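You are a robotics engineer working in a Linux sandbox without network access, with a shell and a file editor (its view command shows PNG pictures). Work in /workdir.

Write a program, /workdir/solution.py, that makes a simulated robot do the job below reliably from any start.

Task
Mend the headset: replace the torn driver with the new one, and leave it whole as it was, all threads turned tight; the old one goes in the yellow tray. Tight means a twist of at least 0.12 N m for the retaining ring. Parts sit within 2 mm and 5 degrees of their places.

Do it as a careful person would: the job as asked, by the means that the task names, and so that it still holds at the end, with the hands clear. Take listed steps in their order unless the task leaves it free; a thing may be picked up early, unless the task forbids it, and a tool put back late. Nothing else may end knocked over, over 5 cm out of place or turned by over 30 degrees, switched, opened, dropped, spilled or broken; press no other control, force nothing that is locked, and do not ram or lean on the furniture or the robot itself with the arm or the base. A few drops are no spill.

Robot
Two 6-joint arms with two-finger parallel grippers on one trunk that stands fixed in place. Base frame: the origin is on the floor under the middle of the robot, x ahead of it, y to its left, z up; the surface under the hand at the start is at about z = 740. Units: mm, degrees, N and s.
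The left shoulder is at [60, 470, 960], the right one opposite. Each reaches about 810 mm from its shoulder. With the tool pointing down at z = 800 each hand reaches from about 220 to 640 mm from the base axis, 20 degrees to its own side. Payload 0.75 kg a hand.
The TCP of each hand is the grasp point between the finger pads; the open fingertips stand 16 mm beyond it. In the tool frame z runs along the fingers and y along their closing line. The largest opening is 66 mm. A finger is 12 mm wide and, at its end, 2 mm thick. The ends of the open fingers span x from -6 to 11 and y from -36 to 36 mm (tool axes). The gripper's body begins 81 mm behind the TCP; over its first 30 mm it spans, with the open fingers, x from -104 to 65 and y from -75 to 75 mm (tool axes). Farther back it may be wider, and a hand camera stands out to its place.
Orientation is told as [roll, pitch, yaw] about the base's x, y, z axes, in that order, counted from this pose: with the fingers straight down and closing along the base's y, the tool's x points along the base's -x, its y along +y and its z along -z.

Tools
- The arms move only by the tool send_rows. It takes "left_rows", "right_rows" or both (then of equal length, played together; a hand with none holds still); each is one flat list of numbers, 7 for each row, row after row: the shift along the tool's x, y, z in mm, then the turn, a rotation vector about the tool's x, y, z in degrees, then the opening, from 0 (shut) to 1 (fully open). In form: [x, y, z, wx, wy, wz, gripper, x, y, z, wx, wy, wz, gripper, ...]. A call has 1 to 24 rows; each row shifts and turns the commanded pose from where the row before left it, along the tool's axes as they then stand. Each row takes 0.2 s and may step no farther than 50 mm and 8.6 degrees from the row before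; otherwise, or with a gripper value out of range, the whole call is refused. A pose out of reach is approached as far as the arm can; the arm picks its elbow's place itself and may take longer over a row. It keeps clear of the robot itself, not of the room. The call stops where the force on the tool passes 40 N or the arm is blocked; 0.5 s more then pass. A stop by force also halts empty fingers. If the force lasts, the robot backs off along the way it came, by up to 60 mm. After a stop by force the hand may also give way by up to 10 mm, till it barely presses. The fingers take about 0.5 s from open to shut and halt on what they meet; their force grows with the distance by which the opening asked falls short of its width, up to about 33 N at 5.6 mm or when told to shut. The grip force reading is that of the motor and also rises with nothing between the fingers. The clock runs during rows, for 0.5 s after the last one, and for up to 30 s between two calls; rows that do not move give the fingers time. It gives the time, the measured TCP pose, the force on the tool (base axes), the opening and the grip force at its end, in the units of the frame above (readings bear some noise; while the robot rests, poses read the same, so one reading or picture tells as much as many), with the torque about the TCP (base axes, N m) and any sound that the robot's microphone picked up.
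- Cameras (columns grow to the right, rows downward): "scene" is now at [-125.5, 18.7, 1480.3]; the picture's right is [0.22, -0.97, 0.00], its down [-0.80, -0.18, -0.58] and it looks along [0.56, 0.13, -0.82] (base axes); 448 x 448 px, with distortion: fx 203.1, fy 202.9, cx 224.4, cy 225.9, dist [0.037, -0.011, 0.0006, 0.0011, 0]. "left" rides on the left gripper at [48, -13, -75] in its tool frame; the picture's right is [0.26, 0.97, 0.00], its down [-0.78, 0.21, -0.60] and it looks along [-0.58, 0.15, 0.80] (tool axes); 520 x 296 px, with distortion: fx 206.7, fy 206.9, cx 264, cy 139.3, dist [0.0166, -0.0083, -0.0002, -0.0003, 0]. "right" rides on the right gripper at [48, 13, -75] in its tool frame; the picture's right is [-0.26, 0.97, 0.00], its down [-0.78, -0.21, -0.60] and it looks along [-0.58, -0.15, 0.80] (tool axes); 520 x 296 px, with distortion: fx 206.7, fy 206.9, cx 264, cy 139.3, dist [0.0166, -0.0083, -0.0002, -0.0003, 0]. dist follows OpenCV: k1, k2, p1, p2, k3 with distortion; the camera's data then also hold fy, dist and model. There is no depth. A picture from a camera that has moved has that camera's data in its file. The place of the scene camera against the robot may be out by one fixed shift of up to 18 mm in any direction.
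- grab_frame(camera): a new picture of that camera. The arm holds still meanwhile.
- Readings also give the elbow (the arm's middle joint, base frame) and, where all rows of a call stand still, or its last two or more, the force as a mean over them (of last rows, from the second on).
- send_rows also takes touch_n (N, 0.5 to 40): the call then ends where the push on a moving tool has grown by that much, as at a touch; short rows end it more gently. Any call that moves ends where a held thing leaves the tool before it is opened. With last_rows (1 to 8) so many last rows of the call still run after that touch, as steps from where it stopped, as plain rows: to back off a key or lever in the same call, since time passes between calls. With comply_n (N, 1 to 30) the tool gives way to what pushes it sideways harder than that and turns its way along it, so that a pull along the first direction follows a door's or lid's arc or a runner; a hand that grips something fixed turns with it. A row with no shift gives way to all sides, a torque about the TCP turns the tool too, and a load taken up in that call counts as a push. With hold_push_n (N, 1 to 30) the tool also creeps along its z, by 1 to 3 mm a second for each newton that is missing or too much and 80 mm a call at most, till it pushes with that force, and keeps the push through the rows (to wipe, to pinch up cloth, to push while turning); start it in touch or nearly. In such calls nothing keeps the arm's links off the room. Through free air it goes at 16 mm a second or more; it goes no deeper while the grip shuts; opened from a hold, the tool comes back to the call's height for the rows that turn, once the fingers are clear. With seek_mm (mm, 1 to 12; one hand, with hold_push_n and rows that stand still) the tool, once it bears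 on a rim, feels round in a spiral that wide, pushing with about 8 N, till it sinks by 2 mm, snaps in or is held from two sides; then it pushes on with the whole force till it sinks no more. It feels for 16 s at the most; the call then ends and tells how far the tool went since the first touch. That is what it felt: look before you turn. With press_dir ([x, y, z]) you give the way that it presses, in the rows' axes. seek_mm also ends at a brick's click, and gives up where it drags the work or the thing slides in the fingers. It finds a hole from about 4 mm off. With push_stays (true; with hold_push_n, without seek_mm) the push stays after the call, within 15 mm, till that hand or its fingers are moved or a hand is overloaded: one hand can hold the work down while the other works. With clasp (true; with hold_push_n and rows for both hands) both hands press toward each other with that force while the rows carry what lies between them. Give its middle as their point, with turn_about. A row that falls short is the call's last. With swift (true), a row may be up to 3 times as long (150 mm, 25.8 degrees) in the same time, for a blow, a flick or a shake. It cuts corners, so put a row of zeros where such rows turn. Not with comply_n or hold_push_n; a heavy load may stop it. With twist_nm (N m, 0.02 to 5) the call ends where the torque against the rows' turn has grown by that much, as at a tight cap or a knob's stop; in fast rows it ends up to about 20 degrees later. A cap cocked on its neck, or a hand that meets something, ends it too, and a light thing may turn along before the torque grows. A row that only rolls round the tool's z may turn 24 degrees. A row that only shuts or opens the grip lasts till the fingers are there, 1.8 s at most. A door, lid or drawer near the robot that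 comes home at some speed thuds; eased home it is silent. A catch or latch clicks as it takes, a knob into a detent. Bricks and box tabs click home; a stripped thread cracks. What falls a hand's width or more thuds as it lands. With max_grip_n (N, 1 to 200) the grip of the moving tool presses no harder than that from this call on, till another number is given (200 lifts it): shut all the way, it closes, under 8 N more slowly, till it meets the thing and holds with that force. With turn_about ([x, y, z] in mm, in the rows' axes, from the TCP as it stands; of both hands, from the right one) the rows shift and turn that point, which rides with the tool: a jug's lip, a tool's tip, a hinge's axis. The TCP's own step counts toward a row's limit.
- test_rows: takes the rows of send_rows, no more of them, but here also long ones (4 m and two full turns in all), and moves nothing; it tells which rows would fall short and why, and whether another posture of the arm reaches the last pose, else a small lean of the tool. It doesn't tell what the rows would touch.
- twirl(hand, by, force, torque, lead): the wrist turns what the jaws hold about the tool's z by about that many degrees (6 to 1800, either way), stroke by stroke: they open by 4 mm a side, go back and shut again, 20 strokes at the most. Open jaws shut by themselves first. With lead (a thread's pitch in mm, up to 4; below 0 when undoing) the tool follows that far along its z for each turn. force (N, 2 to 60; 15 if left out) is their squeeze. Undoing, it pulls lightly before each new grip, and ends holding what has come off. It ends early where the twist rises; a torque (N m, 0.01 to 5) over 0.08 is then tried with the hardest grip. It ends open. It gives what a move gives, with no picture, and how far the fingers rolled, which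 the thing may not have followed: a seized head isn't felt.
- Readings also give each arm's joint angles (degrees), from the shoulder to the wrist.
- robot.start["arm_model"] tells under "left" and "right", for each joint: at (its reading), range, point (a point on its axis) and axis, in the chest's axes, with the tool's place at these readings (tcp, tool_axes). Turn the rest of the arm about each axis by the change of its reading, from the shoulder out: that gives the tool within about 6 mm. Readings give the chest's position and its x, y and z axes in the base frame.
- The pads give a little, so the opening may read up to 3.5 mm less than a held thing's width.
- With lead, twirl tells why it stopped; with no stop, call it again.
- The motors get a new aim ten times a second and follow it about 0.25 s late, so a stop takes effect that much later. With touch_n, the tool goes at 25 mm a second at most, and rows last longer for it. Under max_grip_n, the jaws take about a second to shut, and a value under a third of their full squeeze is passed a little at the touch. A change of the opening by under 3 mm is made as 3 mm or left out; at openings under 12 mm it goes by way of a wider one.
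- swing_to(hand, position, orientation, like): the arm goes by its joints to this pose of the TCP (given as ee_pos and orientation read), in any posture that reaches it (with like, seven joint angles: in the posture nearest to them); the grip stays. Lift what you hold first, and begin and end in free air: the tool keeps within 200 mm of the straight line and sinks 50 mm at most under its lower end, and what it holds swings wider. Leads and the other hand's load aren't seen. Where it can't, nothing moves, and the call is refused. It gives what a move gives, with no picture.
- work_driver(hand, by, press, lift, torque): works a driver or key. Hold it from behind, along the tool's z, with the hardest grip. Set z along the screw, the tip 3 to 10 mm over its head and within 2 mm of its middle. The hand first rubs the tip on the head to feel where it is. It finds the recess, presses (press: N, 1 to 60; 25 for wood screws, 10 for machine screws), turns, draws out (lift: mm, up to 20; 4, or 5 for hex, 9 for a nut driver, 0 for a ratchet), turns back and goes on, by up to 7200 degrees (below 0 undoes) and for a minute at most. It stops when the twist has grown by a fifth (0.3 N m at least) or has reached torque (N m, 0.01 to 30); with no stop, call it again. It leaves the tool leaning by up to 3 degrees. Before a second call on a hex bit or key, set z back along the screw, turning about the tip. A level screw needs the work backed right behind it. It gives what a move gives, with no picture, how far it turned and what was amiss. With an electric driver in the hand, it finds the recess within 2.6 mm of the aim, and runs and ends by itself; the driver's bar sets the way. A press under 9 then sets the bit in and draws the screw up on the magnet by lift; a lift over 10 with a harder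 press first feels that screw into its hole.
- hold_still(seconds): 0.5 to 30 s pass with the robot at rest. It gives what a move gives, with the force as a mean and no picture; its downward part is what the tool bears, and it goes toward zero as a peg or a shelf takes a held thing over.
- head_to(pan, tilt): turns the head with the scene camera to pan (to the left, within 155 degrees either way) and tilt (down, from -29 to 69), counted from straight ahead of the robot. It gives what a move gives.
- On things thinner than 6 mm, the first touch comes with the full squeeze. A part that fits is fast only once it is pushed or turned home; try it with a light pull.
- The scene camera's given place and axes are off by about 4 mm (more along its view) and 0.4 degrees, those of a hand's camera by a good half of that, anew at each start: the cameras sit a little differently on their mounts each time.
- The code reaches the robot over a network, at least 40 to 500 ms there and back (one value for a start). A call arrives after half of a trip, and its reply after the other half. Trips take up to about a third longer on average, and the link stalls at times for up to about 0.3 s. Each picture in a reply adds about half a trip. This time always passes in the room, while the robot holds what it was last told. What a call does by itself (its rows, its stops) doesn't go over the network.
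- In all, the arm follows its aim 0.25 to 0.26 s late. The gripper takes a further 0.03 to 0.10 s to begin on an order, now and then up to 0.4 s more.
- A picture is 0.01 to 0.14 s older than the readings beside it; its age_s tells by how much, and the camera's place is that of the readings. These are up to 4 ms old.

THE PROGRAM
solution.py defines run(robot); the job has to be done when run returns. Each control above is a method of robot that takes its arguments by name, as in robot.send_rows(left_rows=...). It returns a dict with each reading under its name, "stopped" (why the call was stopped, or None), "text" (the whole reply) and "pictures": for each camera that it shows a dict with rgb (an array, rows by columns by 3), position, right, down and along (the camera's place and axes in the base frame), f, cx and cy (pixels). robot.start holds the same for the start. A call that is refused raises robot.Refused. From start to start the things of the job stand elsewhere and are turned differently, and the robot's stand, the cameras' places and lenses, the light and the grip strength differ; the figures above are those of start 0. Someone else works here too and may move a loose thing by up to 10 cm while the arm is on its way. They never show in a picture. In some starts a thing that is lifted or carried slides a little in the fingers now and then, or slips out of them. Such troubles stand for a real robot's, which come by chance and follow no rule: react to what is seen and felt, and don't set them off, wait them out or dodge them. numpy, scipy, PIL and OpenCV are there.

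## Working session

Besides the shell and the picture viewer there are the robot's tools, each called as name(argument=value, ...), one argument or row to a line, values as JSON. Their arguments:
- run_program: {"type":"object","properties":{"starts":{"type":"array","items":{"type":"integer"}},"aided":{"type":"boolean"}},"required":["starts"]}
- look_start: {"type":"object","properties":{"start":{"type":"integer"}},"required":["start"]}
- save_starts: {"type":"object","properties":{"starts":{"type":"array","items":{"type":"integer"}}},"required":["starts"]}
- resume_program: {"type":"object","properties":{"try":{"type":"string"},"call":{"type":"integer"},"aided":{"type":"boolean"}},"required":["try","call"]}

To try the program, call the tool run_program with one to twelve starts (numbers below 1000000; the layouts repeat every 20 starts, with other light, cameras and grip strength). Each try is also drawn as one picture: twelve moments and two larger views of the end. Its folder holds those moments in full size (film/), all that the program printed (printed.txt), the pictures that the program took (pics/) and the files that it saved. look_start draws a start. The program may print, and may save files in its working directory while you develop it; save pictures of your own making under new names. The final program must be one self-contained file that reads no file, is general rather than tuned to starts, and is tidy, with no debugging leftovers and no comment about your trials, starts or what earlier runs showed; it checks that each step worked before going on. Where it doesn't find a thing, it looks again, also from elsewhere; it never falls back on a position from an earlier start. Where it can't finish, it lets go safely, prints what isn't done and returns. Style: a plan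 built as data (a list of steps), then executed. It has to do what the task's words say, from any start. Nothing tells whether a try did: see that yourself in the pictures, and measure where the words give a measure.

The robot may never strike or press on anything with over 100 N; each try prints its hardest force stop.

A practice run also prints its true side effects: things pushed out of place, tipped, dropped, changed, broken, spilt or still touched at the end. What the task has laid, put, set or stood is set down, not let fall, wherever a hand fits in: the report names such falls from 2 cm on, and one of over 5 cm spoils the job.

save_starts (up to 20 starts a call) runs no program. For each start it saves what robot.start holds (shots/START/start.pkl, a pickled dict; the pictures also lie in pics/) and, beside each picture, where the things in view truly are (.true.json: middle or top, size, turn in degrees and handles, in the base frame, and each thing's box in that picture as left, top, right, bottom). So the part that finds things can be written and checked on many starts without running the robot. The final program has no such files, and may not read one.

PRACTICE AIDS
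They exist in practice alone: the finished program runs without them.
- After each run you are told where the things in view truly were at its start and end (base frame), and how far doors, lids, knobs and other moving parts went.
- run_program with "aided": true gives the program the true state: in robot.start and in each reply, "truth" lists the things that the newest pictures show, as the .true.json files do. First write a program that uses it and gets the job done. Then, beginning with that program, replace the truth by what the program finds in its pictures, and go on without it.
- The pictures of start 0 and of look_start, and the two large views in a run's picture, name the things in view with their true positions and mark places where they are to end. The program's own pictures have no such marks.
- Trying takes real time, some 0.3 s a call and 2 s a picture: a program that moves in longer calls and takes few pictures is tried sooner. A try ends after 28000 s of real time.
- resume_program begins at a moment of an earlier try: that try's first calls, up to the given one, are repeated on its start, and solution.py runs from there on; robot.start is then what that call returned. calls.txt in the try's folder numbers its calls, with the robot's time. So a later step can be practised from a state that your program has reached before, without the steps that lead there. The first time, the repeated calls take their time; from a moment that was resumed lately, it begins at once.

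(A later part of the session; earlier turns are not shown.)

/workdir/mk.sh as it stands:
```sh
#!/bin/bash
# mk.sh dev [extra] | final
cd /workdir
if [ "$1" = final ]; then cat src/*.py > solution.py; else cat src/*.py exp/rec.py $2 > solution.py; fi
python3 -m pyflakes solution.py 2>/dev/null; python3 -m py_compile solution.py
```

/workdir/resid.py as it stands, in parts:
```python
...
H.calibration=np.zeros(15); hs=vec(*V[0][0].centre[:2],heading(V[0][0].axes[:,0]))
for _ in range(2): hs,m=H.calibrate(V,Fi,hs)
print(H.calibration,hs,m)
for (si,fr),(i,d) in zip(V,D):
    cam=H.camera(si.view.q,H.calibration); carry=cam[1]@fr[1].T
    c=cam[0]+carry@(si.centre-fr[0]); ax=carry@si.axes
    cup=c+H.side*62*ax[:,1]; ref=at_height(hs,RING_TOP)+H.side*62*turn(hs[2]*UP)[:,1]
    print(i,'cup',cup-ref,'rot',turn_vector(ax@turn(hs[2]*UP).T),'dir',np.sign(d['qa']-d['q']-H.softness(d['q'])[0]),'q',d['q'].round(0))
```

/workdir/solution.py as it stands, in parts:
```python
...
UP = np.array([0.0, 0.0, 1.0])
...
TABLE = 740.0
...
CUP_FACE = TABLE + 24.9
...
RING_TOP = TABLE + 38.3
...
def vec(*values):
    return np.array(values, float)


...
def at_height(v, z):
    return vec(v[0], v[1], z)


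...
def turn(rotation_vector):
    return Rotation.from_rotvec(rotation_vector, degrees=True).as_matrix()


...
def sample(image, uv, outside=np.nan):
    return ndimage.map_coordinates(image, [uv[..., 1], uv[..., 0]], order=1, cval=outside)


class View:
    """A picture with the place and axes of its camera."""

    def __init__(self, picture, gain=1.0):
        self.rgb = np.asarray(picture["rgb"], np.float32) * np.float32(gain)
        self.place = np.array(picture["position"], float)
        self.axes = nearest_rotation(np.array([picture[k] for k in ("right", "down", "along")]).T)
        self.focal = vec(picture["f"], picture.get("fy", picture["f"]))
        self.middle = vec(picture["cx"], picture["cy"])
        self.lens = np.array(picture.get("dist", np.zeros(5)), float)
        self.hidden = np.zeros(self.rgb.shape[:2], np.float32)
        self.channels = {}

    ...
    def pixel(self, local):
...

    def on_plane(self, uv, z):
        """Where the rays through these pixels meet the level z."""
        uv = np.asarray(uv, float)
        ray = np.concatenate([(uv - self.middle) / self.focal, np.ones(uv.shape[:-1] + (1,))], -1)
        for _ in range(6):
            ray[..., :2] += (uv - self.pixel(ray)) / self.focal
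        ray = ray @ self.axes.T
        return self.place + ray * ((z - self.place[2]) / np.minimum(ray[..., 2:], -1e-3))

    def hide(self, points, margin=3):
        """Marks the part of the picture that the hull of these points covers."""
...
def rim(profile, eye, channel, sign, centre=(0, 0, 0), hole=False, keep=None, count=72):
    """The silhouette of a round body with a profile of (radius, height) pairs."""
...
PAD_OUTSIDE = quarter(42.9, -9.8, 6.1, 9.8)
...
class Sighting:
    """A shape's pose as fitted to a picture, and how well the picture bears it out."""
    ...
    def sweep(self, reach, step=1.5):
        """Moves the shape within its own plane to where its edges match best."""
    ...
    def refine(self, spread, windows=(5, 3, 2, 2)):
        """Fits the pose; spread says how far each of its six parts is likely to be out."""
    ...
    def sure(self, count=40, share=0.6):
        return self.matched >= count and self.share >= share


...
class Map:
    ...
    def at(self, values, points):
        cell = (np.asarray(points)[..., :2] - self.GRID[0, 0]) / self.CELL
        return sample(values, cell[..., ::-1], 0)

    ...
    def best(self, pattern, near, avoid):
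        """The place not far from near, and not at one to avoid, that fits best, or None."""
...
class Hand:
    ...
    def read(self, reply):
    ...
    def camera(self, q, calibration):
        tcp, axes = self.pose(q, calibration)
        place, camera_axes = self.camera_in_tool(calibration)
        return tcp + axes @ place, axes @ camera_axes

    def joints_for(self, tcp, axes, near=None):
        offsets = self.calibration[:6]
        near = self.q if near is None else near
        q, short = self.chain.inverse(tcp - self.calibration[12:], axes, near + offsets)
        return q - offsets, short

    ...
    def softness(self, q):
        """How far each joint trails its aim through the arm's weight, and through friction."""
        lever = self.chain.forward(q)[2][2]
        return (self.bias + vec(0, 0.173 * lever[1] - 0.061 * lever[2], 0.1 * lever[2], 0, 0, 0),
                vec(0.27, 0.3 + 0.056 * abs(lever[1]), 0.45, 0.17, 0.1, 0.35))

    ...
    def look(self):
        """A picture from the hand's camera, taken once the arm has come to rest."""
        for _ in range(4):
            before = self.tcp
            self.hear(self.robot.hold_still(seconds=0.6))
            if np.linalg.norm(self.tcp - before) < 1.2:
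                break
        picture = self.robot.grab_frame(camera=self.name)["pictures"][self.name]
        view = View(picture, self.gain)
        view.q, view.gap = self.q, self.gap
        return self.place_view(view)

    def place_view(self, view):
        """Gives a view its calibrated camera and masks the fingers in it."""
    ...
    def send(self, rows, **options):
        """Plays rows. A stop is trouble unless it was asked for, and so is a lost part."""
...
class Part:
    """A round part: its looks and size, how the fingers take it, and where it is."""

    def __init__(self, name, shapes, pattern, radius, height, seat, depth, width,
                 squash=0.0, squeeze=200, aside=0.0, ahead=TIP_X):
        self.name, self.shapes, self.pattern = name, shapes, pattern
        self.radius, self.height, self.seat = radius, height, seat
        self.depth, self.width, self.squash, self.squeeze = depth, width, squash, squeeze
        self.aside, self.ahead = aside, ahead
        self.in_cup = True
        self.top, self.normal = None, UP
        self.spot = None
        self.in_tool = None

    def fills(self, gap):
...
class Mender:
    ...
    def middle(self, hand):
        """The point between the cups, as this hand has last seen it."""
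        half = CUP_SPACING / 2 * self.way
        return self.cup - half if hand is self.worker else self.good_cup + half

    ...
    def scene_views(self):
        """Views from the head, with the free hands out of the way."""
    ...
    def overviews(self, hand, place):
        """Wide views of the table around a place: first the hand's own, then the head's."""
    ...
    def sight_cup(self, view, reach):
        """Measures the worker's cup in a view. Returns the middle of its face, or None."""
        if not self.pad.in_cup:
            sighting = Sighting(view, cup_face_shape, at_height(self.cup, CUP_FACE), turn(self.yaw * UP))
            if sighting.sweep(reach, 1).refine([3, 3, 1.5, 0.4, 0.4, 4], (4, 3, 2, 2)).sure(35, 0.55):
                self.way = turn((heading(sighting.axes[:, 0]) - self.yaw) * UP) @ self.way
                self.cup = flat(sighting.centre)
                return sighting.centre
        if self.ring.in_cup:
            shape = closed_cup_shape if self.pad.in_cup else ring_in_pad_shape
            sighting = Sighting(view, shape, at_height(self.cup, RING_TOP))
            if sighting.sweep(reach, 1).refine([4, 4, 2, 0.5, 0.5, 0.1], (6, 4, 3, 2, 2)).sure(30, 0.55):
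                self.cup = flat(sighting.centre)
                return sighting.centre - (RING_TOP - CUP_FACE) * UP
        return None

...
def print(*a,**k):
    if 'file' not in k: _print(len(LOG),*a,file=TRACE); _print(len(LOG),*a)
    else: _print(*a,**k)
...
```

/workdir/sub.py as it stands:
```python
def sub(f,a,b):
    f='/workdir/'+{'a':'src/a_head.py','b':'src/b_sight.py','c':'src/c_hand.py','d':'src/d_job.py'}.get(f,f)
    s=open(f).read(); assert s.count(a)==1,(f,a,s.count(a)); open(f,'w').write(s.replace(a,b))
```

View /workdir/v/a.png

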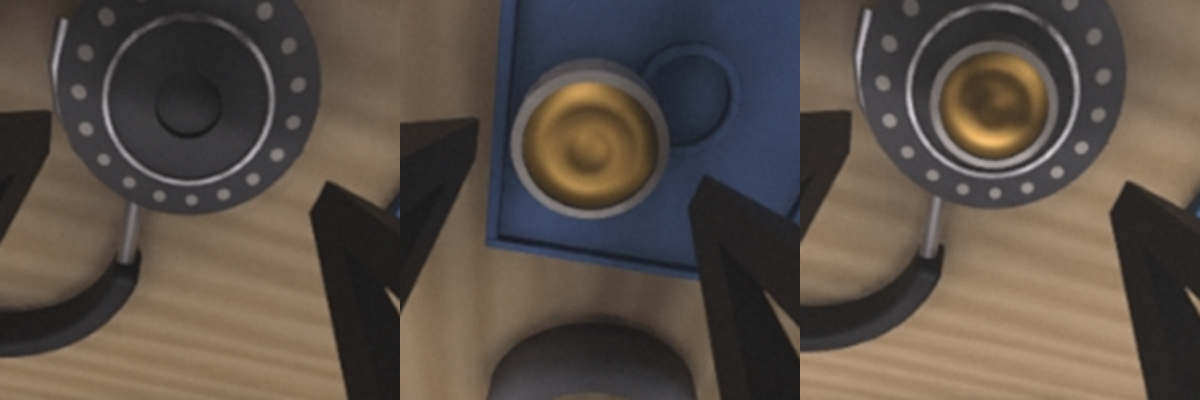

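```bash
cd /workdir && ./mk.sh final && awk 'length>100{print FILENAME":"FNR": "length}' solution.py | wc -l && awk 'length>100{print FNR": "$0}' solution.py; python3 - <<'E'
import ast,re,collections
src=open('/workdir/solution.py').read(); t=ast.parse(src)
names=set()
for n in ast.walk(t):
    if isinstance(n,(ast.FunctionDef,ast.ClassDef)): names.add(n.name); 
    if isinstance(n,ast.FunctionDef): names|={a.arg for a in n.args.args}
    if isinstance(n,ast.Attribute) and isinstance(n.ctx,ast.Store): names.add(n.attr)
    if isinstance(n,ast.Name) and isinstance(n.ctx,ast.Store): names.add(n.id)
loads=collections.Counter()
for n in ast.walk(t):
    if isinstance(n,ast.Attribute) and isinstance(n.ctx,ast.Load): loads[n.attr]+=1
    if isinstance(n,ast.Name) and isinstance(n.ctx,ast.Load): loads[n.id]+=1
print([n for n in names if not loads[n]])
E
```

```text
23
238:     return [rim(np.vstack([PAD_OUTSIDE, PAD_OUTSIDE * [1, -1] - [0, 26]]), eye, "warm", 1, count=120)]
331:             shift = offsets[best] + (before - after) / 8 / np.minimum(before - 2 * peak + after, -1e-6)
389:         red, green, blue = (np.log(sample(ndimage.gaussian_filter(view.rgb[..., k], 0.6), uv, 0) + 8)
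422:         return self.at(self.colours[colour], circle).sum() / max(self.at(self.seen, circle).sum(), 6)
434:         """The good cup and the other one, or None. Way leads roughly from the first to the second."""
451:         patches, count = ndimage.label(ndimage.binary_opening(self.colours[colour] > 0.5, iterations=2))
474:         return (ndimage.median_filter(self.colours["wood"], 3) > 0.5) & (self.GRID[..., 0] > edge + 5)
496:         for axis, point, step in zip(self.axes, self.points, turn(self.axes * (q - self.zero)[:, None])):
635:             covariance = np.linalg.inv(sighting.information + 1e-4 * np.eye(6)) + np.diag(slack) ** 2
715:             ahead, short = self.joints_for(self.tcp + share * shift, self.axes @ turn(share * rotation), q)
718:             drag = np.where(moving, friction * np.sign(ahead - q), np.clip(drag, -friction, friction))
759:             lead = np.where((lag - sag) * sign > 0.9 * friction, onward, way + sag + friction * sign)
799:         return self.send([vec(0, 0, -rise / count, 0, 0, -degrees / count, self.opening)] * count, **options)
959:         for view in self.overviews(hand, self.middle(hand)) if hand.calibrated else self.scene_views():
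970:         for back, across, z, yaw in (45, 35, 900, 0), (0, 62, 838, 0), (0, 62, 838, -65), (0, 62, 838, 70):
977:             sighting = Sighting(view, headset_shape, at_height(headset, RING_TOP), turn(headset[2] * UP))
994:             sighting = Sighting(view, cup_face_shape, at_height(self.cup, CUP_FACE), turn(self.yaw * UP))
995:             if sighting.sweep(reach, 1).refine([3, 3, 1.5, 0.4, 0.4, 4], (4, 3, 2, 2)).sure(35, 0.55):
1002:             if sighting.sweep(reach, 1).refine([4, 4, 2, 0.5, 0.5, 0.1], (6, 4, 3, 2, 2)).sure(30, 0.55):
1042:                 while len(tried) < 2 and (guess := table.best(part.pattern, last, avoid + tried)) is not None:
1081:             usable = (spare > 0) & (reach[0] > 240) & (np.max(reach, 0) < 630) & (points[:, 0] < 475)
1108:             return 100 * short + max(0, 40 - q[4]) + max(0, 42 - q[2]) + 0.3 * abs(swing + 15 * helper.side)
1193:                 part.in_tool = hand.axes.T @ (sighting.centre - hand.tcp), hand.axes.T @ sighting.axes
['_', '__init__', 'run', 'on_plane']
```

```bash
cd /workdir && cp -r src src_bak24 && grep -l on_plane *.py | tr '\n' ' '; python3 - <<'E'
from sub import sub
# --- sight
sub('b','''    def on_plane(self, uv, z):
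        """Where the rays through these pixels meet the level z."""
        uv = np.asarray(uv, float)
        ray = np.concatenate([(uv - self.middle) / self.focal, np.ones(uv.shape[:-1] + (1,))], -1)
        for _ in range(6):
            ray[..., :2] += (uv - self.pixel(ray)) / self.focal
        ray = ray @ self.axes.T
        return self.place + ray * ((z - self.place[2]) / np.minimum(ray[..., 2:], -1e-3))

''','')
sub('b','''    """A picture with the place and axes of its camera."""

    def __init__(self, picture, gain=1.0):
''','''    """A picture with the place and axes of its camera; a hand's also has its joints and gap."""

    def __init__(self, picture, gain=1.0, q=None, gap=None):
        self.q, self.gap = q, gap
''')
sub('c','''        view = View(picture, self.gain)
        view.q, view.gap = self.q, self.gap
        return self.place_view(view)
''','''        return self.place_view(View(picture, self.gain, self.q, self.gap))
''')
sub('b','''    return [rim(np.vstack([PAD_OUTSIDE, PAD_OUTSIDE * [1, -1] - [0, 26]]), eye, "warm", 1, count=120)]
''','''    profile = np.vstack([PAD_OUTSIDE, PAD_OUTSIDE * [1, -1] - [0, 26]])
    return [rim(profile, eye, "warm", 1, count=120)]
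''')
sub('b','''            shift = offsets[best] + (before - after) / 8 / np.minimum(before - 2 * peak + after, -1e-6)
''','''            curvature = np.minimum(before - 2 * peak + after, -1e-6)
            shift = offsets[best] + (before - after) / 8 / curvature
''')
sub('b','''        red, green, blue = (np.log(sample(ndimage.gaussian_filter(view.rgb[..., k], 0.6), uv, 0) + 8)
                            for k in range(3))
''','''        smooth = ndimage.gaussian_filter(view.rgb, (0.6, 0.6, 0))
        red, green, blue = (np.log(sample(smooth[..., k], uv, 0) + 8) for k in range(3))
''')
sub('b','''        return self.at(self.colours[colour], circle).sum() / max(self.at(self.seen, circle).sum(), 6)
''','''        seen = self.at(self.seen, circle).sum()
        return self.at(self.colours[colour], circle).sum() / max(seen, 6)
''')
sub('b','''        """The good cup and the other one, or None. Way leads roughly from the first to the second."""
''','''        """The good cup and the other one, or None.

        Without a way, both are closed and the good one is told by its golden driver.
        With one, the other cup is open and lies roughly that way from the good one.
        """
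''')
sub('b','''        patches, count = ndimage.label(ndimage.binary_opening(self.colours[colour] > 0.5, iterations=2))
''','''        coloured = ndimage.binary_opening(self.colours[colour] > 0.5, iterations=2)
        patches, count = ndimage.label(coloured)
''')
sub('b','''        return (ndimage.median_filter(self.colours["wood"], 3) > 0.5) & (self.GRID[..., 0] > edge + 5)
''','''        wood = ndimage.median_filter(self.colours["wood"], 3) > 0.5
        return wood & (self.GRID[..., 0] > edge + 5)
''')
# --- hand
sub('c','''        for axis, point, step in zip(self.axes, self.points, turn(self.axes * (q - self.zero)[:, None])):
''','''        turns = turn(self.axes * (q - self.zero)[:, None])
        for axis, point, step in zip(self.axes, self.points, turns):
''')
sub('c','''            covariance = np.linalg.inv(sighting.information + 1e-4 * np.eye(6)) + np.diag(slack) ** 2
            return np.linalg.cholesky(np.linalg.inv(covariance)).T
''','''            covariance = np.linalg.inv(sighting.information + 1e-4 * np.eye(6))
            return np.linalg.cholesky(np.linalg.inv(covariance + np.diag(slack) ** 2)).T
''')
sub('c','''            ahead, short = self.joints_for(self.tcp + share * shift, self.axes @ turn(share * rotation), q)
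            sag, friction = self.softness(ahead)
            moving = abs(ahead - q) > 0.05
            drag = np.where(moving, friction * np.sign(ahead - q), np.clip(drag, -friction, friction))
''','''            pose = self.tcp + share * shift, self.axes @ turn(share * rotation)
            ahead, short = self.joints_for(*pose, q)
            sag, friction = self.softness(ahead)
            moving, resting = abs(ahead - q) > 0.05, np.clip(drag, -friction, friction)
            drag = np.where(moving, friction * np.sign(ahead - q), resting)
''')
sub('c','''            lead = np.where((lag - sag) * sign > 0.9 * friction, onward, way + sag + friction * sign)
''','''            taut = (lag - sag) * sign > 0.9 * friction
            lead = np.where(taut, onward, way + sag + friction * sign)
''')
sub('c','''        return self.send([vec(0, 0, -rise / count, 0, 0, -degrees / count, self.opening)] * count, **options)
''','''        row = vec(0, 0, -rise / count, 0, 0, -degrees / count, self.opening)
        return self.send([row] * count, **options)
''')
# --- job
sub('d','''        for view in self.overviews(hand, self.middle(hand)) if hand.calibrated else self.scene_views():
''','''        views = self.overviews(hand, self.middle(hand)) if hand.calibrated else self.scene_views()
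        for view in views:
''')
sub('d','''        for back, across, z, yaw in (45, 35, 900, 0), (0, 62, 838, 0), (0, 62, 838, -65), (0, 62, 838, 70):
            over = at_height(headset, z) + near * across * self.way - vec(back, 0, 0)
''','''        stands = [(45, 35, 160, 0), (0, 62, 98, 0), (0, 62, 98, -65), (0, 62, 98, 70)]
        for back, across, height, yaw in stands:
            over = at_height(headset, TABLE + height) + near * across * self.way - vec(back, 0, 0)
''')
sub('d','''            sighting = Sighting(view, headset_shape, at_height(headset, RING_TOP), turn(headset[2] * UP))
''','''            pose = at_height(headset, RING_TOP), turn(headset[2] * UP)
            sighting = Sighting(view, headset_shape, *pose)
''')
sub('d','''            sighting = Sighting(view, cup_face_shape, at_height(self.cup, CUP_FACE), turn(self.yaw * UP))
            if sighting.sweep(reach, 1).refine([3, 3, 1.5, 0.4, 0.4, 4], (4, 3, 2, 2)).sure(35, 0.55):
''','''            pose = at_height(self.cup, CUP_FACE), turn(self.yaw * UP)
            sighting = Sighting(view, cup_face_shape, *pose).sweep(reach, 1)
            if sighting.refine([3, 3, 1.5, 0.4, 0.4, 4], (4, 3, 2, 2)).sure(35, 0.55):
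''')
sub('d','''            sighting = Sighting(view, shape, at_height(self.cup, RING_TOP))
            if sighting.sweep(reach, 1).refine([4, 4, 2, 0.5, 0.5, 0.1], (6, 4, 3, 2, 2)).sure(30, 0.55):
''','''            sighting = Sighting(view, shape, at_height(self.cup, RING_TOP)).sweep(reach, 1)
            if sighting.refine([4, 4, 2, 0.5, 0.5, 0.1], (6, 4, 3, 2, 2)).sure(30, 0.55):
''')
sub('d','''                while len(tried) < 2 and (guess := table.best(part.pattern, last, avoid + tried)) is not None:
                    tried.append((guess, 35))
                    yield guess
''','''                for _ in range(2):
                    guess = table.best(part.pattern, last, avoid + tried)
                    if guess is not None:
                        tried.append((guess, 35))
                        yield guess
''')
sub('d','''            usable = (spare > 0) & (reach[0] > 240) & (np.max(reach, 0) < 630) & (points[:, 0] < 475)
''','''            in_reach = (reach[0] > 240) & (np.max(reach, 0) < 630) & (points[:, 0] < 475)
            usable = (spare > 0) & in_reach
''')
sub('d','''            return 100 * short + max(0, 40 - q[4]) + max(0, 42 - q[2]) + 0.3 * abs(swing + 15 * helper.side)
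''','''            stretch = max(0, 40 - q[4]) + max(0, 42 - q[2])
            return 100 * short + stretch + 0.3 * abs(swing + 15 * helper.side)
''')
sub('d','''                part.in_tool = hand.axes.T @ (sighting.centre - hand.tcp), hand.axes.T @ sighting.axes
''','''                to_tool = hand.axes.T
                part.in_tool = to_tool @ (sighting.centre - hand.tcp), to_tool @ sighting.axes
''')
sub('d','''    """A round part: its looks and size, how the fingers take it, and where it is."""
''','''    """A round part: its looks and size, how the fingers take it, and where it is.

    seat is the height of its top when it is in the cup. The fingertips go down by depth below
    its top, aside of its middle, and close on a width that may give by squash.
    """
''')
E
cat dev.py | head -30; ./mk.sh final; awk 'length>100{print FNR": "$0}' solution.py; wc -l solution.py
```

```text
solution.py solution_dev_bak.py t9.py import glob,pickle
def load(*parts):
    ns={}
    exec(compile(''.join(open(f).read() for f in parts or sorted(glob.glob('/workdir/src/*.py'))),'sol','exec'),ns); return ns
globals().update({k:v for k,v in load().items() if not k.startswith('__')})
np.set_printoptions(precision=2,suppress=True,linewidth=220)
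def draw(view,sights=(),s=2,box=None):
    im=np.clip(view.rgb,0,255).astype(np.uint8).copy(); edge=(view.hidden>0)^ndimage.binary_erosion(view.hidden>0,border_value=1); im[edge]=(0,120,255)
    im=cv2.resize(im,None,fx=s,fy=s,interpolation=cv2.INTER_CUBIC)
    for si in sights:
        for _,uv,_,_,_ in si.edges():
            for q in uv: cv2.circle(im,tuple(np.round((q+.5)*s-.5).astype(int).tolist()),1,(0,255,0),-1)
    return im if box is None else im[box[1]*s:box[3]*s,box[0]*s:box[2]*s]
def sheet(ims,cols,dst='/workdir/v/a.png'):
    h=max(i.shape[0] for i in ims);w=max(i.shape[1] for i in ims)
    ims=[np.pad(i,((0,h-i.shape[0]),(0,w-i.shape[1]),(0,0))) for i in ims]+[np.zeros((h,w,3),np.uint8)]*(-len(ims)%cols)
    cv2.imwrite(dst,np.vstack([np.hstack(ims[i:i+cols]) for i in range(0,len(ims),cols)])[...,::-1])
class Fake:
    def __init__(s,start): s.start=start; s.next=None
    def hold_still(s,seconds): raise KeyError
    def grab_frame(s,camera): return s.next
1527 solution.py
```

```bash
cd /workdir && ./mk.sh dev
```

```text
(no output)
```

run_program(
  starts=[120,124,126,128,130,131,134,135,137,138,133,121],
  aided=true,
)

```text
start 120: the program ran to its end; ended at 495 s after 351 calls; force stops 0; side effects: none; picture: runs/025_start120/film.png
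truly, at the start (base frame, mm): studio headset middle [453.0, 65.0, 753.0], turned -104.0 degrees; new driver middle [514.0, 335.0, 754.0], turned 156.0 degrees; good driver middle [373.0, 21.0, 767.0], turned -104.0 degrees; retaining ring middle [403.0, 142.0, 771.0], turned -104.0 degrees; ear pad middle [403.0, 142.0, 777.0], turned -104.0 degrees; retaining ring middle [373.0, 21.0, 771.0], turned -104.0 degrees; ear pad middle [373.0, 21.0, 777.0], turned -104.0 degrees; torn driver middle [403.0, 142.0, 767.0], turned -104.0 degrees; scrap top [449.0, -178.0, 744.0], turned -80.0 degrees; blue spares tray middle [501.0, 303.0, 745.0], turned -71.0 degrees; yellow tray middle [449.0, -178.0, 754.0], turned -80.0 degrees
truly, at the end (base frame, mm): studio headset middle [453.0, 64.0, 753.0], turned -104.0 degrees; new driver middle [403.0, 140.0, 767.0], turned 76.0 degrees; good driver middle [373.0, 20.0, 767.0], turned -104.0 degrees; retaining ring middle [404.0, 140.0, 771.0], turned -66.0 degrees; ear pad middle [404.0, 140.0, 777.0], turned -104.0 degrees; retaining ring middle [373.0, 20.0, 771.0], turned -104.0 degrees; ear pad middle [373.0, 20.0, 777.0], turned -104.0 degrees; torn driver middle [446.0, -178.0, 752.0], turned -94.0 degrees; scrap top [449.0, -178.0, 744.0], turned -80.0 degrees; blue spares tray middle [501.0, 303.0, 745.0], turned -71.0 degrees; yellow tray middle [449.0, -178.0, 754.0], turned -80.0 degrees; orange plug middle [351.0, -571.0, 746.0], turned 0.0 degrees; orange plug middle [391.0, -571.0, 746.0], turned 0.0 degrees; red plug middle [465.0, -571.0, 746.0], turned 0.0 degrees; yellow plug middle [539.0, -571.0, 746.0], turned 0.0 degrees; blue plug middle [573.0, -571.0, 746.0], turned 0.0 degrees
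1 done: find the headset and the trays
16 done: calibrate the working arm
29 done: calibrate the helping arm
62 done: pull off the ear pad
102 done: unscrew the retaining ring
152 done: take out the torn driver
185 done: put the torn driver in the yellow tray
237 done: seat the new driver
299 done: screw the retaining ring tight
347 done: press the ear pad on
351 done: take the hands away
351 the headset is mended

start 124: the program ran to its end; ended at 526 s after 384 calls; force stops 0; side effects: none; picture: runs/025_start124/film.png
truly, at the start (base frame, mm): studio headset middle [414.0, -24.0, 753.0], turned -96.0 degrees; new driver middle [430.0, 236.0, 754.0], turned 58.0 degrees; good driver middle [341.0, -79.0, 767.0], turned -96.0 degrees; retaining ring middle [353.0, 44.0, 771.0], turned -96.0 degrees; ear pad middle [353.0, 44.0, 777.0], turned -96.0 degrees; retaining ring middle [341.0, -79.0, 771.0], turned -96.0 degrees; ear pad middle [341.0, -79.0, 777.0], turned -96.0 degrees; torn driver middle [353.0, 44.0, 767.0], turned -96.0 degrees; scrap top [476.0, -252.0, 744.0], turned -115.0 degrees; yellow tray middle [476.0, -252.0, 754.0], turned -115.0 degrees; blue spares tray middle [465.0, 226.0, 745.0], turned -119.0 degrees; headset leaflet middle [705.0, -60.0, 873.0], turned -84.0 degrees
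truly, at the end (base frame, mm): studio headset middle [412.0, -25.0, 753.0], turned -95.0 degrees; new driver middle [351.0, 43.0, 767.0], turned -23.0 degrees; good driver middle [340.0, -80.0, 767.0], turned -95.0 degrees; retaining ring middle [351.0, 43.0, 771.0], turned -55.0 degrees; ear pad middle [351.0, 43.0, 777.0], turned -99.0 degrees; retaining ring middle [340.0, -80.0, 771.0], turned -95.0 degrees; ear pad middle [340.0, -80.0, 777.0], turned -95.0 degrees; torn driver middle [476.0, -251.0, 752.0], turned -123.0 degrees; scrap top [476.0, -252.0, 744.0], turned -115.0 degrees; yellow tray middle [476.0, -252.0, 754.0], turned -115.0 degrees; blue spares tray middle [463.0, 227.0, 745.0], turned -119.0 degrees; orange plug middle [301.0, -671.0, 746.0], turned 0.0 degrees; orange plug middle [341.0, -671.0, 746.0], turned 0.0 degrees; red plug middle [375.0, -671.0, 746.0], turned 0.0 degrees; red plug middle [415.0, -671.0, 746.0], turned 0.0 degrees; yellow plug middle [449.0, -671.0, 746.0], turned 0.0 degrees
1 done: find the headset and the trays
15 done: calibrate the working arm
28 done: calibrate the helping arm
62 done: pull off the ear pad
101 done: unscrew the retaining ring
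128 done: take out the torn driver
169 done: put the torn driver in the yellow tray
229 done: seat the new driver
300 done: screw the retaining ring tight
339 trouble (press the ear pad on): the ear pad lies beside its place
380 done: press the ear pad on
384 done: take the hands away
384 the headset is mended

start 126: the program ran to its end; ended at 497 s after 345 calls; force stops 0; side effects: none; picture: runs/025_start126/film.png
truly, at the start (base frame, mm): studio headset middle [456.0, 142.0, 753.0], turned -99.0 degrees; new driver middle [474.0, 327.0, 754.0], turned -148.0 degrees; good driver middle [380.0, 92.0, 767.0], turned -99.0 degrees; retaining ring middle [399.0, 214.0, 771.0], turned -99.0 degrees; ear pad middle [399.0, 214.0, 777.0], turned -99.0 degrees; retaining ring middle [380.0, 92.0, 771.0], turned -99.0 degrees; ear pad middle [380.0, 92.0, 777.0], turned -99.0 degrees; torn driver middle [399.0, 214.0, 767.0], turned -99.0 degrees; scrap top [489.0, -134.0, 744.0], turned -81.0 degrees; yellow tray middle [489.0, -134.0, 754.0], turned -81.0 degrees; blue spares tray middle [501.0, 366.0, 745.0], turned -81.0 degrees
truly, at the end (base frame, mm): studio headset middle [454.0, 143.0, 753.0], turned -98.0 degrees; new driver middle [396.0, 214.0, 767.0], turned 132.0 degrees; good driver middle [379.0, 91.0, 767.0], turned -98.0 degrees; retaining ring middle [396.0, 214.0, 771.0], turned -75.0 degrees; ear pad middle [396.0, 214.0, 777.0], turned -101.0 degrees; retaining ring middle [379.0, 91.0, 771.0], turned -98.0 degrees; ear pad middle [379.0, 91.0, 777.0], turned -98.0 degrees; torn driver middle [488.0, -136.0, 752.0], turned -91.0 degrees; scrap top [489.0, -134.0, 744.0], turned -81.0 degrees; orange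 plug middle [351.0, -521.0, 746.0], turned 0.0 degrees; orange plug middle [391.0, -521.0, 746.0], turned 0.0 degrees; blue spares tray middle [501.0, 366.0, 745.0], turned -81.0 degrees; red plug middle [425.0, -521.0, 746.0], turned 0.0 degrees; red plug middle [465.0, -521.0, 746.0], turned 0.0 degrees; yellow plug middle [499.0, -521.0, 746.0], turned 0.0 degrees; yellow tray middle [489.0, -134.0, 754.0], turned -81.0 degrees
1 done: find the headset and the trays
16 done: calibrate the working arm
29 done: calibrate the helping arm
63 done: pull off the ear pad
99 done: unscrew the retaining ring
135 done: take out the torn driver
169 done: put the torn driver in the yellow tray
228 done: seat the new driver
290 done: screw the retaining ring tight
341 done: press the ear pad on
345 done: take the hands away
345 the headset is mended

start 128: the program ran to its end; ended at 544 s after 372 calls; force stops 0; side effects: none; picture: runs/025_start128/film.png
truly, at the start (base frame, mm): studio headset middle [425.0, 92.0, 753.0], turned -88.0 degrees; new driver middle [442.0, 292.0, 754.0], turned -37.0 degrees; good driver middle [360.0, 29.0, 767.0], turned -88.0 degrees; retaining ring middle [356.0, 153.0, 771.0], turned -88.0 degrees; ear pad middle [356.0, 153.0, 777.0], turned -88.0 degrees; retaining ring middle [360.0, 29.0, 771.0], turned -88.0 degrees; ear pad middle [360.0, 29.0, 777.0], turned -88.0 degrees; torn driver middle [356.0, 153.0, 767.0], turned -88.0 degrees; scrap top [440.0, -179.0, 744.0], turned -83.0 degrees; yellow tray middle [440.0, -179.0, 754.0], turned -83.0 degrees; blue spares tray middle [412.0, 294.0, 745.0], turned -100.0 degrees; headset leaflet middle [722.0, 43.0, 873.0], turned -80.0 degrees
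truly, at the end (base frame, mm): studio headset middle [425.0, 91.0, 753.0], turned -89.0 degrees; new driver middle [357.0, 152.0, 767.0], turned -115.0 degrees; good driver middle [359.0, 28.0, 767.0], turned -88.0 degrees; retaining ring middle [357.0, 152.0, 771.0], turned -48.0 degrees; ear pad middle [357.0, 152.0, 777.0], turned -91.0 degrees; retaining ring middle [360.0, 28.0, 771.0], turned -89.0 degrees; ear pad middle [359.0, 28.0, 777.0], turned -89.0 degrees; torn driver middle [437.0, -177.0, 752.0], turned -82.0 degrees; scrap top [440.0, -179.0, 744.0], turned -83.0 degrees; blue spares tray middle [412.0, 294.0, 745.0], turned -100.0 degrees; yellow tray middle [440.0, -179.0, 754.0], turned -83.0 degrees; orange plug middle [301.0, -571.0, 746.0], turned 0.0 degrees; orange plug middle [341.0, -571.0, 746.0], turned 0.0 degrees; red plug middle [375.0, -571.0, 746.0], turned 0.0 degrees; red plug middle [415.0, -571.0, 746.0], turned 0.0 degrees; yellow plug middle [449.0, -571.0, 746.0], turned 0.0 degrees
1 done: find the headset and the trays
15 done: calibrate the working arm
27 done: calibrate the helping arm
62 done: pull off the ear pad
99 done: unscrew the retaining ring
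135 done: take out the torn driver
167 done: put the torn driver in the yellow tray
222 done: seat the new driver
300 done: screw the retaining ring tight
312 trouble (press the ear pad on): the ear pad is not where it was
368 done: press the ear pad on
372 done: take the hands away
372 the headset is mended

start 130: the program ran to its end; ended at 598 s after 353 calls; force stops 0; side effects: none; picture: runs/025_start130/film.png
truly, at the start (base frame, mm): studio headset middle [418.0, 27.0, 753.0], turned -100.0 degrees; new driver middle [469.0, 289.0, 754.0], turned 86.0 degrees; good driver middle [342.0, -23.0, 767.0], turned -100.0 degrees; retaining ring middle [363.0, 100.0, 771.0], turned -100.0 degrees; ear pad middle [363.0, 100.0, 777.0], turned -100.0 degrees; retaining ring middle [342.0, -23.0, 771.0], turned -100.0 degrees; ear pad middle [342.0, -23.0, 777.0], turned -100.0 degrees; torn driver middle [363.0, 100.0, 767.0], turned -100.0 degrees; scrap top [396.0, -208.0, 744.0], turned -90.0 degrees; blue spares tray middle [455.0, 266.0, 745.0], turned -117.0 degrees; yellow tray middle [396.0, -208.0, 754.0], turned -90.0 degrees; headset leaflet middle [690.0, 67.0, 873.0], turned -81.0 degrees
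truly, at the end (base frame, mm): studio headset middle [417.0, 27.0, 753.0], turned -100.0 degrees; new driver middle [362.0, 99.0, 767.0], turned 6.0 degrees; good driver middle [341.0, -23.0, 767.0], turned -100.0 degrees; retaining ring middle [361.0, 99.0, 771.0], turned -64.0 degrees; ear pad middle [361.0, 99.0, 777.0], turned -103.0 degrees; retaining ring middle [341.0, -23.0, 771.0], turned -100.0 degrees; ear pad middle [341.0, -23.0, 777.0], turned -100.0 degrees; torn driver middle [395.0, -205.0, 752.0], turned -100.0 degrees; scrap top [398.0, -207.0, 744.0], turned -90.0 degrees; yellow tray middle [398.0, -207.0, 754.0], turned -90.0 degrees; blue spares tray middle [455.0, 266.0, 745.0], turned -117.0 degrees; orange plug middle [301.0, -621.0, 746.0], turned 0.0 degrees; orange plug middle [341.0, -621.0, 746.0], turned 0.0 degrees; red plug middle [375.0, -621.0, 746.0], turned 0.0 degrees; red plug middle [415.0, -621.0, 746.0], turned 0.0 degrees; yellow plug middle [449.0, -621.0, 746.0], turned 0.0 degrees
1 done: find the headset and the trays
14 done: calibrate the working arm
29 done: calibrate the helping arm
64 done: pull off the ear pad
98 done: unscrew the retaining ring
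138 done: take out the torn driver
172 done: put the torn driver in the yellow tray
221 done: seat the new driver
295 done: screw the retaining ring tight
349 done: press the ear pad on
353 done: take the hands away
353 the headset is mended

start 131: the program ran to its end; ended at 433 s after 337 calls; force stops 0; side effects: none; picture: runs/025_start131/film.png
truly, at the start (base frame, mm): studio headset middle [389.0, 116.0, 753.0], turned -80.0 degrees; new driver middle [449.0, 377.0, 754.0], turned 78.0 degrees; good driver middle [333.0, 44.0, 767.0], turned -80.0 degrees; retaining ring middle [313.0, 166.0, 771.0], turned -80.0 degrees; ear pad middle [313.0, 166.0, 777.0], turned -80.0 degrees; retaining ring middle [333.0, 44.0, 771.0], turned -80.0 degrees; ear pad middle [333.0, 44.0, 777.0], turned -80.0 degrees; torn driver middle [313.0, 166.0, 767.0], turned -80.0 degrees; scrap top [428.0, -121.0, 744.0], turned -125.0 degrees; yellow tray middle [428.0, -121.0, 754.0], turned -125.0 degrees; blue spares tray middle [472.0, 348.0, 745.0], turned -101.0 degrees
truly, at the end (base frame, mm): studio headset middle [389.0, 116.0, 753.0], turned -81.0 degrees; new driver middle [313.0, 167.0, 767.0], turned -13.0 degrees; good driver middle [333.0, 45.0, 767.0], turned -81.0 degrees; retaining ring middle [313.0, 167.0, 771.0], turned -47.0 degrees; ear pad middle [313.0, 167.0, 777.0], turned -84.0 degrees; retaining ring middle [333.0, 45.0, 771.0], turned -81.0 degrees; ear pad middle [333.0, 45.0, 777.0], turned -81.0 degrees; torn driver middle [425.0, -119.0, 752.0], turned -114.0 degrees; scrap top [428.0, -120.0, 744.0], turned -125.0 degrees; orange plug middle [301.0, -521.0, 746.0], turned 0.0 degrees; orange plug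 middle [341.0, -521.0, 746.0], turned 0.0 degrees; blue spares tray middle [472.0, 348.0, 745.0], turned -101.0 degrees; red plug middle [375.0, -521.0, 746.0], turned 0.0 degrees; red plug middle [415.0, -521.0, 746.0], turned 0.0 degrees; yellow plug middle [449.0, -521.0, 746.0], turned 0.0 degrees; yellow tray middle [428.0, -120.0, 754.0], turned -125.0 degrees
1 done: find the headset and the trays
14 done: calibrate the working arm
27 done: calibrate the helping arm
59 done: pull off the ear pad
94 done: unscrew the retaining ring
139 done: take out the torn driver
168 done: put the torn driver in the yellow tray
222 done: seat the new driver
284 done: screw the retaining ring tight
333 done: press the ear pad on
337 done: take the hands away
337 the headset is mended

start 134: the program ran to its end; ended at 475 s after 350 calls; force stops 0; side effects: none; picture: runs/025_start134/film.png
truly, at the start (base frame, mm): studio headset middle [416.0, 179.0, 753.0], turned -105.0 degrees; new driver middle [444.0, 393.0, 754.0], turned -82.0 degrees; good driver middle [336.0, 136.0, 767.0], turned -105.0 degrees; retaining ring middle [367.0, 256.0, 771.0], turned -105.0 degrees; ear pad middle [367.0, 256.0, 777.0], turned -105.0 degrees; retaining ring middle [336.0, 136.0, 771.0], turned -105.0 degrees; ear pad middle [336.0, 136.0, 777.0], turned -105.0 degrees; torn driver middle [367.0, 256.0, 767.0], turned -105.0 degrees; scrap top [475.0, -85.0, 744.0], turned -125.0 degrees; yellow tray middle [475.0, -85.0, 754.0], turned -125.0 degrees; blue spares tray middle [458.0, 427.0, 745.0], turned -115.0 degrees; headset leaflet middle [723.0, 154.0, 873.0], turned -87.0 degrees
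truly, at the end (base frame, mm): studio headset middle [415.0, 177.0, 753.0], turned -105.0 degrees; new driver middle [366.0, 254.0, 767.0], turned -163.0 degrees; good driver middle [335.0, 134.0, 767.0], turned -105.0 degrees; retaining ring middle [366.0, 254.0, 771.0], turned -68.0 degrees; ear pad middle [366.0, 254.0, 777.0], turned -110.0 degrees; retaining ring middle [335.0, 134.0, 771.0], turned -105.0 degrees; ear pad middle [335.0, 134.0, 777.0], turned -105.0 degrees; torn driver middle [473.0, -86.0, 752.0], turned -136.0 degrees; scrap top [476.0, -85.0, 744.0], turned -125.0 degrees; orange plug middle [301.0, -471.0, 746.0], turned 0.0 degrees; orange plug middle [341.0, -471.0, 746.0], turned 0.0 degrees; red plug middle [375.0, -471.0, 746.0], turned 0.0 degrees; red plug middle [415.0, -471.0, 746.0], turned 0.0 degrees; blue spares tray middle [458.0, 427.0, 745.0], turned -115.0 degrees; yellow plug middle [449.0, -471.0, 746.0], turned 0.0 degrees; yellow plug middle [489.0, -471.0, 746.0], turned 0.0 degrees
1 done: find the headset and the trays
14 done: calibrate the working arm
27 done: calibrate the helping arm
64 done: pull off the ear pad
95 done: unscrew the retaining ring
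133 done: take out the torn driver
169 done: put the torn driver in the yellow tray
230 done: seat the new driver
297 done: screw the retaining ring tight
346 done: press the ear pad on
350 done: take the hands away
350 the headset is mended

start 135: the program ran to its end; ended at 468 s after 344 calls; force stops 0; side effects: none; picture: runs/025_start135/film.png
truly, at the start (base frame, mm): studio headset middle [412.0, 112.0, 753.0], turned -105.0 degrees; new driver middle [445.0, 333.0, 754.0], turned 5.0 degrees; good driver middle [331.0, 69.0, 767.0], turned -105.0 degrees; retaining ring middle [363.0, 189.0, 771.0], turned -105.0 degrees; ear pad middle [363.0, 189.0, 777.0], turned -105.0 degrees; retaining ring middle [331.0, 69.0, 771.0], turned -105.0 degrees; ear pad middle [331.0, 69.0, 777.0], turned -105.0 degrees; torn driver middle [363.0, 189.0, 767.0], turned -105.0 degrees; scrap top [478.0, -130.0, 744.0], turned -75.0 degrees; blue spares tray middle [430.0, 364.0, 745.0], turned -56.0 degrees; yellow tray middle [478.0, -130.0, 754.0], turned -75.0 degrees
truly, at the end (base frame, mm): studio headset middle [411.0, 113.0, 753.0], turned -106.0 degrees; new driver middle [364.0, 191.0, 767.0], turned -77.0 degrees; good driver middle [330.0, 71.0, 767.0], turned -106.0 degrees; retaining ring middle [364.0, 191.0, 771.0], turned -68.0 degrees; ear pad middle [364.0, 191.0, 777.0], turned -117.0 degrees; retaining ring middle [330.0, 72.0, 771.0], turned -106.0 degrees; ear pad middle [330.0, 72.0, 777.0], turned -106.0 degrees; torn driver middle [477.0, -133.0, 752.0], turned -90.0 degrees; scrap top [478.0, -130.0, 744.0], turned -75.0 degrees; blue spares tray middle [430.0, 364.0, 745.0], turned -56.0 degrees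; orange plug middle [301.0, -521.0, 746.0], turned 0.0 degrees; orange plug middle [341.0, -521.0, 746.0], turned 0.0 degrees; red plug middle [375.0, -521.0, 746.0], turned 0.0 degrees; yellow plug middle [449.0, -521.0, 746.0], turned 0.0 degrees; yellow plug middle [489.0, -521.0, 746.0], turned 0.0 degrees; yellow tray middle [478.0, -130.0, 754.0], turned -75.0 degrees
1 done: find the headset and the trays
14 done: calibrate the working arm
27 done: calibrate the helping arm
61 done: pull off the ear pad
95 done: unscrew the retaining ring
131 done: take out the torn driver
164 done: put the torn driver in the yellow tray
216 done: seat the new driver
277 done: screw the retaining ring tight
290 trouble (press the ear pad on): the ear pad is not where it was
340 done: press the ear pad on
344 done: take the hands away
344 the headset is mended

start 137: the program ran to its end; ended at 559 s after 366 calls; force stops 0; side effects: none; picture: runs/025_start137/film.png
truly, at the start (base frame, mm): studio headset middle [440.0, 66.0, 753.0], turned -78.0 degrees; new driver middle [511.0, 251.0, 754.0], turned 169.0 degrees; good driver middle [387.0, -9.0, 767.0], turned -78.0 degrees; retaining ring middle [361.0, 112.0, 771.0], turned -78.0 degrees; ear pad middle [361.0, 112.0, 777.0], turned -78.0 degrees; retaining ring middle [387.0, -9.0, 771.0], turned -78.0 degrees; ear pad middle [387.0, -9.0, 777.0], turned -78.0 degrees; torn driver middle [361.0, 112.0, 767.0], turned -78.0 degrees; scrap top [522.0, -200.0, 744.0], turned -66.0 degrees; blue spares tray middle [484.0, 286.0, 745.0], turned -76.0 degrees; yellow tray middle [522.0, -200.0, 754.0], turned -66.0 degrees
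truly, at the end (base frame, mm): studio headset middle [438.0, 64.0, 753.0], turned -78.0 degrees; new driver middle [359.0, 110.0, 767.0], turned 88.0 degrees; good driver middle [385.0, -11.0, 767.0], turned -78.0 degrees; retaining ring middle [359.0, 111.0, 771.0], turned -39.0 degrees; ear pad middle [359.0, 111.0, 777.0], turned -79.0 degrees; retaining ring middle [385.0, -11.0, 771.0], turned -78.0 degrees; ear pad middle [385.0, -11.0, 777.0], turned -78.0 degrees; torn driver middle [520.0, -201.0, 752.0], turned -55.0 degrees; scrap top [522.0, -200.0, 744.0], turned -66.0 degrees; blue spares tray middle [484.0, 286.0, 745.0], turned -76.0 degrees; orange plug middle [351.0, -571.0, 746.0], turned 0.0 degrees; orange plug middle [391.0, -571.0, 746.0], turned 0.0 degrees; red plug middle [425.0, -571.0, 746.0], turned 0.0 degrees; yellow tray middle [522.0, -200.0, 754.0], turned -66.0 degrees; red plug middle [465.0, -571.0, 746.0], turned 0.0 degrees; yellow plug middle [539.0, -571.0, 746.0], turned 0.0 degrees
1 done: find the headset and the trays
14 done: calibrate the working arm
27 done: calibrate the helping arm
62 done: pull off the ear pad
98 done: unscrew the retaining ring
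140 done: take out the torn driver
177 done: put the torn driver in the yellow tray
239 done: seat the new driver
304 done: screw the retaining ring tight
362 done: press the ear pad on
366 done: take the hands away
366 the headset is mended

start 138: the program ran to its end; ended at 518 s after 360 calls; force stops 0; side effects: none; picture: runs/025_start138/film.png
truly, at the start (base frame, mm): studio headset middle [396.0, 124.0, 753.0], turned -104.0 degrees; new driver middle [404.0, 320.0, 754.0], turned 62.0 degrees; good driver middle [316.0, 79.0, 767.0], turned -104.0 degrees; retaining ring middle [346.0, 200.0, 771.0], turned -104.0 degrees; ear pad middle [346.0, 200.0, 777.0], turned -104.0 degrees; retaining ring middle [316.0, 79.0, 771.0], turned -104.0 degrees; ear pad middle [316.0, 79.0, 777.0], turned -104.0 degrees; torn driver middle [346.0, 200.0, 767.0], turned -104.0 degrees; scrap top [398.0, -133.0, 744.0], turned -123.0 degrees; blue spares tray middle [400.0, 367.0, 745.0], turned -104.0 degrees; yellow tray middle [398.0, -133.0, 754.0], turned -123.0 degrees; headset leaflet middle [725.0, 133.0, 873.0], turned -96.0 degrees
truly, at the end (base frame, mm): studio headset middle [395.0, 125.0, 753.0], turned -103.0 degrees; new driver middle [344.0, 201.0, 767.0], turned -17.0 degrees; good driver middle [316.0, 80.0, 767.0], turned -103.0 degrees; retaining ring middle [344.0, 201.0, 771.0], turned -81.0 degrees; ear pad middle [344.0, 201.0, 777.0], turned -104.0 degrees; retaining ring middle [316.0, 80.0, 771.0], turned -103.0 degrees; ear pad middle [316.0, 80.0, 777.0], turned -103.0 degrees; torn driver middle [397.0, -132.0, 752.0], turned -135.0 degrees; scrap top [398.0, -133.0, 744.0], turned -123.0 degrees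; blue spares tray middle [400.0, 367.0, 745.0], turned -104.0 degrees; orange plug middle [301.0, -521.0, 746.0], turned 0.0 degrees; orange plug middle [341.0, -521.0, 746.0], turned 0.0 degrees; red plug middle [375.0, -521.0, 746.0], turned 0.0 degrees; yellow tray middle [398.0, -133.0, 754.0], turned -123.0 degrees; yellow plug middle [449.0, -521.0, 746.0], turned 0.0 degrees; yellow plug middle [489.0, -521.0, 746.0], turned 0.0 degrees
1 done: find the headset and the trays
14 done: calibrate the working arm
26 done: calibrate the helping arm
61 done: pull off the ear pad
92 done: unscrew the retaining ring
129 done: take out the torn driver
166 done: put the torn driver in the yellow tray
229 done: seat the new driver
296 done: screw the retaining ring tight
356 done: press the ear pad on
360 done: take the hands away
360 the headset is mended

start 133: the program ran to its end; ended at 488 s after 339 calls; force stops 0; side effects: none; picture: runs/025_start133/film.png
truly, at the start (base frame, mm): studio headset middle [426.0, 77.0, 753.0], turned -84.0 degrees; new driver middle [481.0, 341.0, 754.0], turned -178.0 degrees; good driver middle [365.0, 9.0, 767.0], turned -84.0 degrees; retaining ring middle [353.0, 132.0, 771.0], turned -84.0 degrees; ear pad middle [353.0, 132.0, 777.0], turned -84.0 degrees; retaining ring middle [365.0, 9.0, 771.0], turned -84.0 degrees; ear pad middle [365.0, 9.0, 777.0], turned -84.0 degrees; torn driver middle [353.0, 132.0, 767.0], turned -84.0 degrees; scrap top [485.0, -168.0, 744.0], turned -95.0 degrees; blue spares tray middle [512.0, 313.0, 745.0], turned -75.0 degrees; yellow tray middle [485.0, -168.0, 754.0], turned -95.0 degrees
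truly, at the end (base frame, mm): studio headset middle [425.0, 79.0, 753.0], turned -84.0 degrees; new driver middle [352.0, 135.0, 767.0], turned 103.0 degrees; good driver middle [364.0, 11.0, 767.0], turned -84.0 degrees; retaining ring middle [352.0, 134.0, 771.0], turned -46.0 degrees; ear pad middle [352.0, 134.0, 777.0], turned -86.0 degrees; retaining ring middle [364.0, 11.0, 771.0], turned -84.0 degrees; ear pad middle [364.0, 11.0, 777.0], turned -84.0 degrees; torn driver middle [482.0, -168.0, 752.0], turned -91.0 degrees; scrap top [485.0, -167.0, 744.0], turned -95.0 degrees; orange plug middle [351.0, -571.0, 746.0], turned 0.0 degrees; blue spares tray middle [512.0, 313.0, 745.0], turned -75.0 degrees; orange plug middle [391.0, -571.0, 746.0], turned 0.0 degrees; yellow tray middle [485.0, -167.0, 754.0], turned -95.0 degrees; yellow plug middle [499.0, -571.0, 746.0], turned 0.0 degrees; yellow plug middle [539.0, -571.0, 746.0], turned 0.0 degrees; blue plug middle [573.0, -571.0, 746.0], turned 0.0 degrees
1 done: find the headset and the trays
15 done: calibrate the working arm
28 done: calibrate the helping arm
64 done: pull off the ear pad
95 done: unscrew the retaining ring
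140 done: take out the torn driver
175 done: put the torn driver in the yellow tray
226 done: seat the new driver
291 done: screw the retaining ring tight
335 done: press the ear pad on
339 done: take the hands away
339 the headset is mended

start 121: the program ran to its end; ended at 498 s after 353 calls; force stops 0; side effects: none; picture: runs/025_start121/film.png
truly, at the start (base frame, mm): studio headset middle [506.0, -46.0, 753.0], turned -98.0 degrees; new driver middle [469.0, 218.0, 754.0], turned -112.0 degrees; good driver middle [431.0, -98.0, 767.0], turned -98.0 degrees; retaining ring middle [448.0, 25.0, 771.0], turned -98.0 degrees; ear pad middle [448.0, 25.0, 777.0], turned -98.0 degrees; retaining ring middle [431.0, -98.0, 771.0], turned -98.0 degrees; ear pad middle [431.0, -98.0, 777.0], turned -98.0 degrees; torn driver middle [448.0, 25.0, 767.0], turned -98.0 degrees; scrap top [523.0, -299.0, 744.0], turned -110.0 degrees; blue spares tray middle [469.0, 218.0, 745.0], turned -112.0 degrees; yellow tray middle [523.0, -299.0, 754.0], turned -110.0 degrees; headset leaflet middle [764.0, -36.0, 873.0], turned -89.0 degrees
truly, at the end (base frame, mm): studio headset middle [505.0, -47.0, 753.0], turned -98.0 degrees; new driver middle [448.0, 23.0, 767.0], turned 167.0 degrees; good driver middle [431.0, -100.0, 767.0], turned -98.0 degrees; retaining ring middle [448.0, 23.0, 771.0], turned -59.0 degrees; ear pad middle [448.0, 23.0, 777.0], turned -96.0 degrees; retaining ring middle [430.0, -100.0, 771.0], turned -98.0 degrees; ear pad middle [430.0, -100.0, 777.0], turned -98.0 degrees; torn driver middle [519.0, -296.0, 752.0], turned -110.0 degrees; scrap top [523.0, -299.0, 744.0], turned -110.0 degrees; blue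 spares tray middle [468.0, 218.0, 745.0], turned -112.0 degrees; yellow tray middle [523.0, -299.0, 754.0], turned -110.0 degrees; orange plug middle [351.0, -671.0, 746.0], turned 0.0 degrees; orange plug middle [391.0, -671.0, 746.0], turned 0.0 degrees; red plug middle [425.0, -671.0, 746.0], turned 0.0 degrees; red plug middle [465.0, -671.0, 746.0], turned 0.0 degrees; yellow plug middle [499.0, -671.0, 746.0], turned 0.0 degrees
1 done: find the headset and the trays
15 done: calibrate the working arm
28 done: calibrate the helping arm
68 done: pull off the ear pad
98 done: unscrew the retaining ring
129 done: take out the torn driver
168 done: put the torn driver in the yellow tray
229 done: seat the new driver
299 done: screw the retaining ring tight
349 done: press the ear pad on
353 done: take the hands away
353 the headset is mended
```

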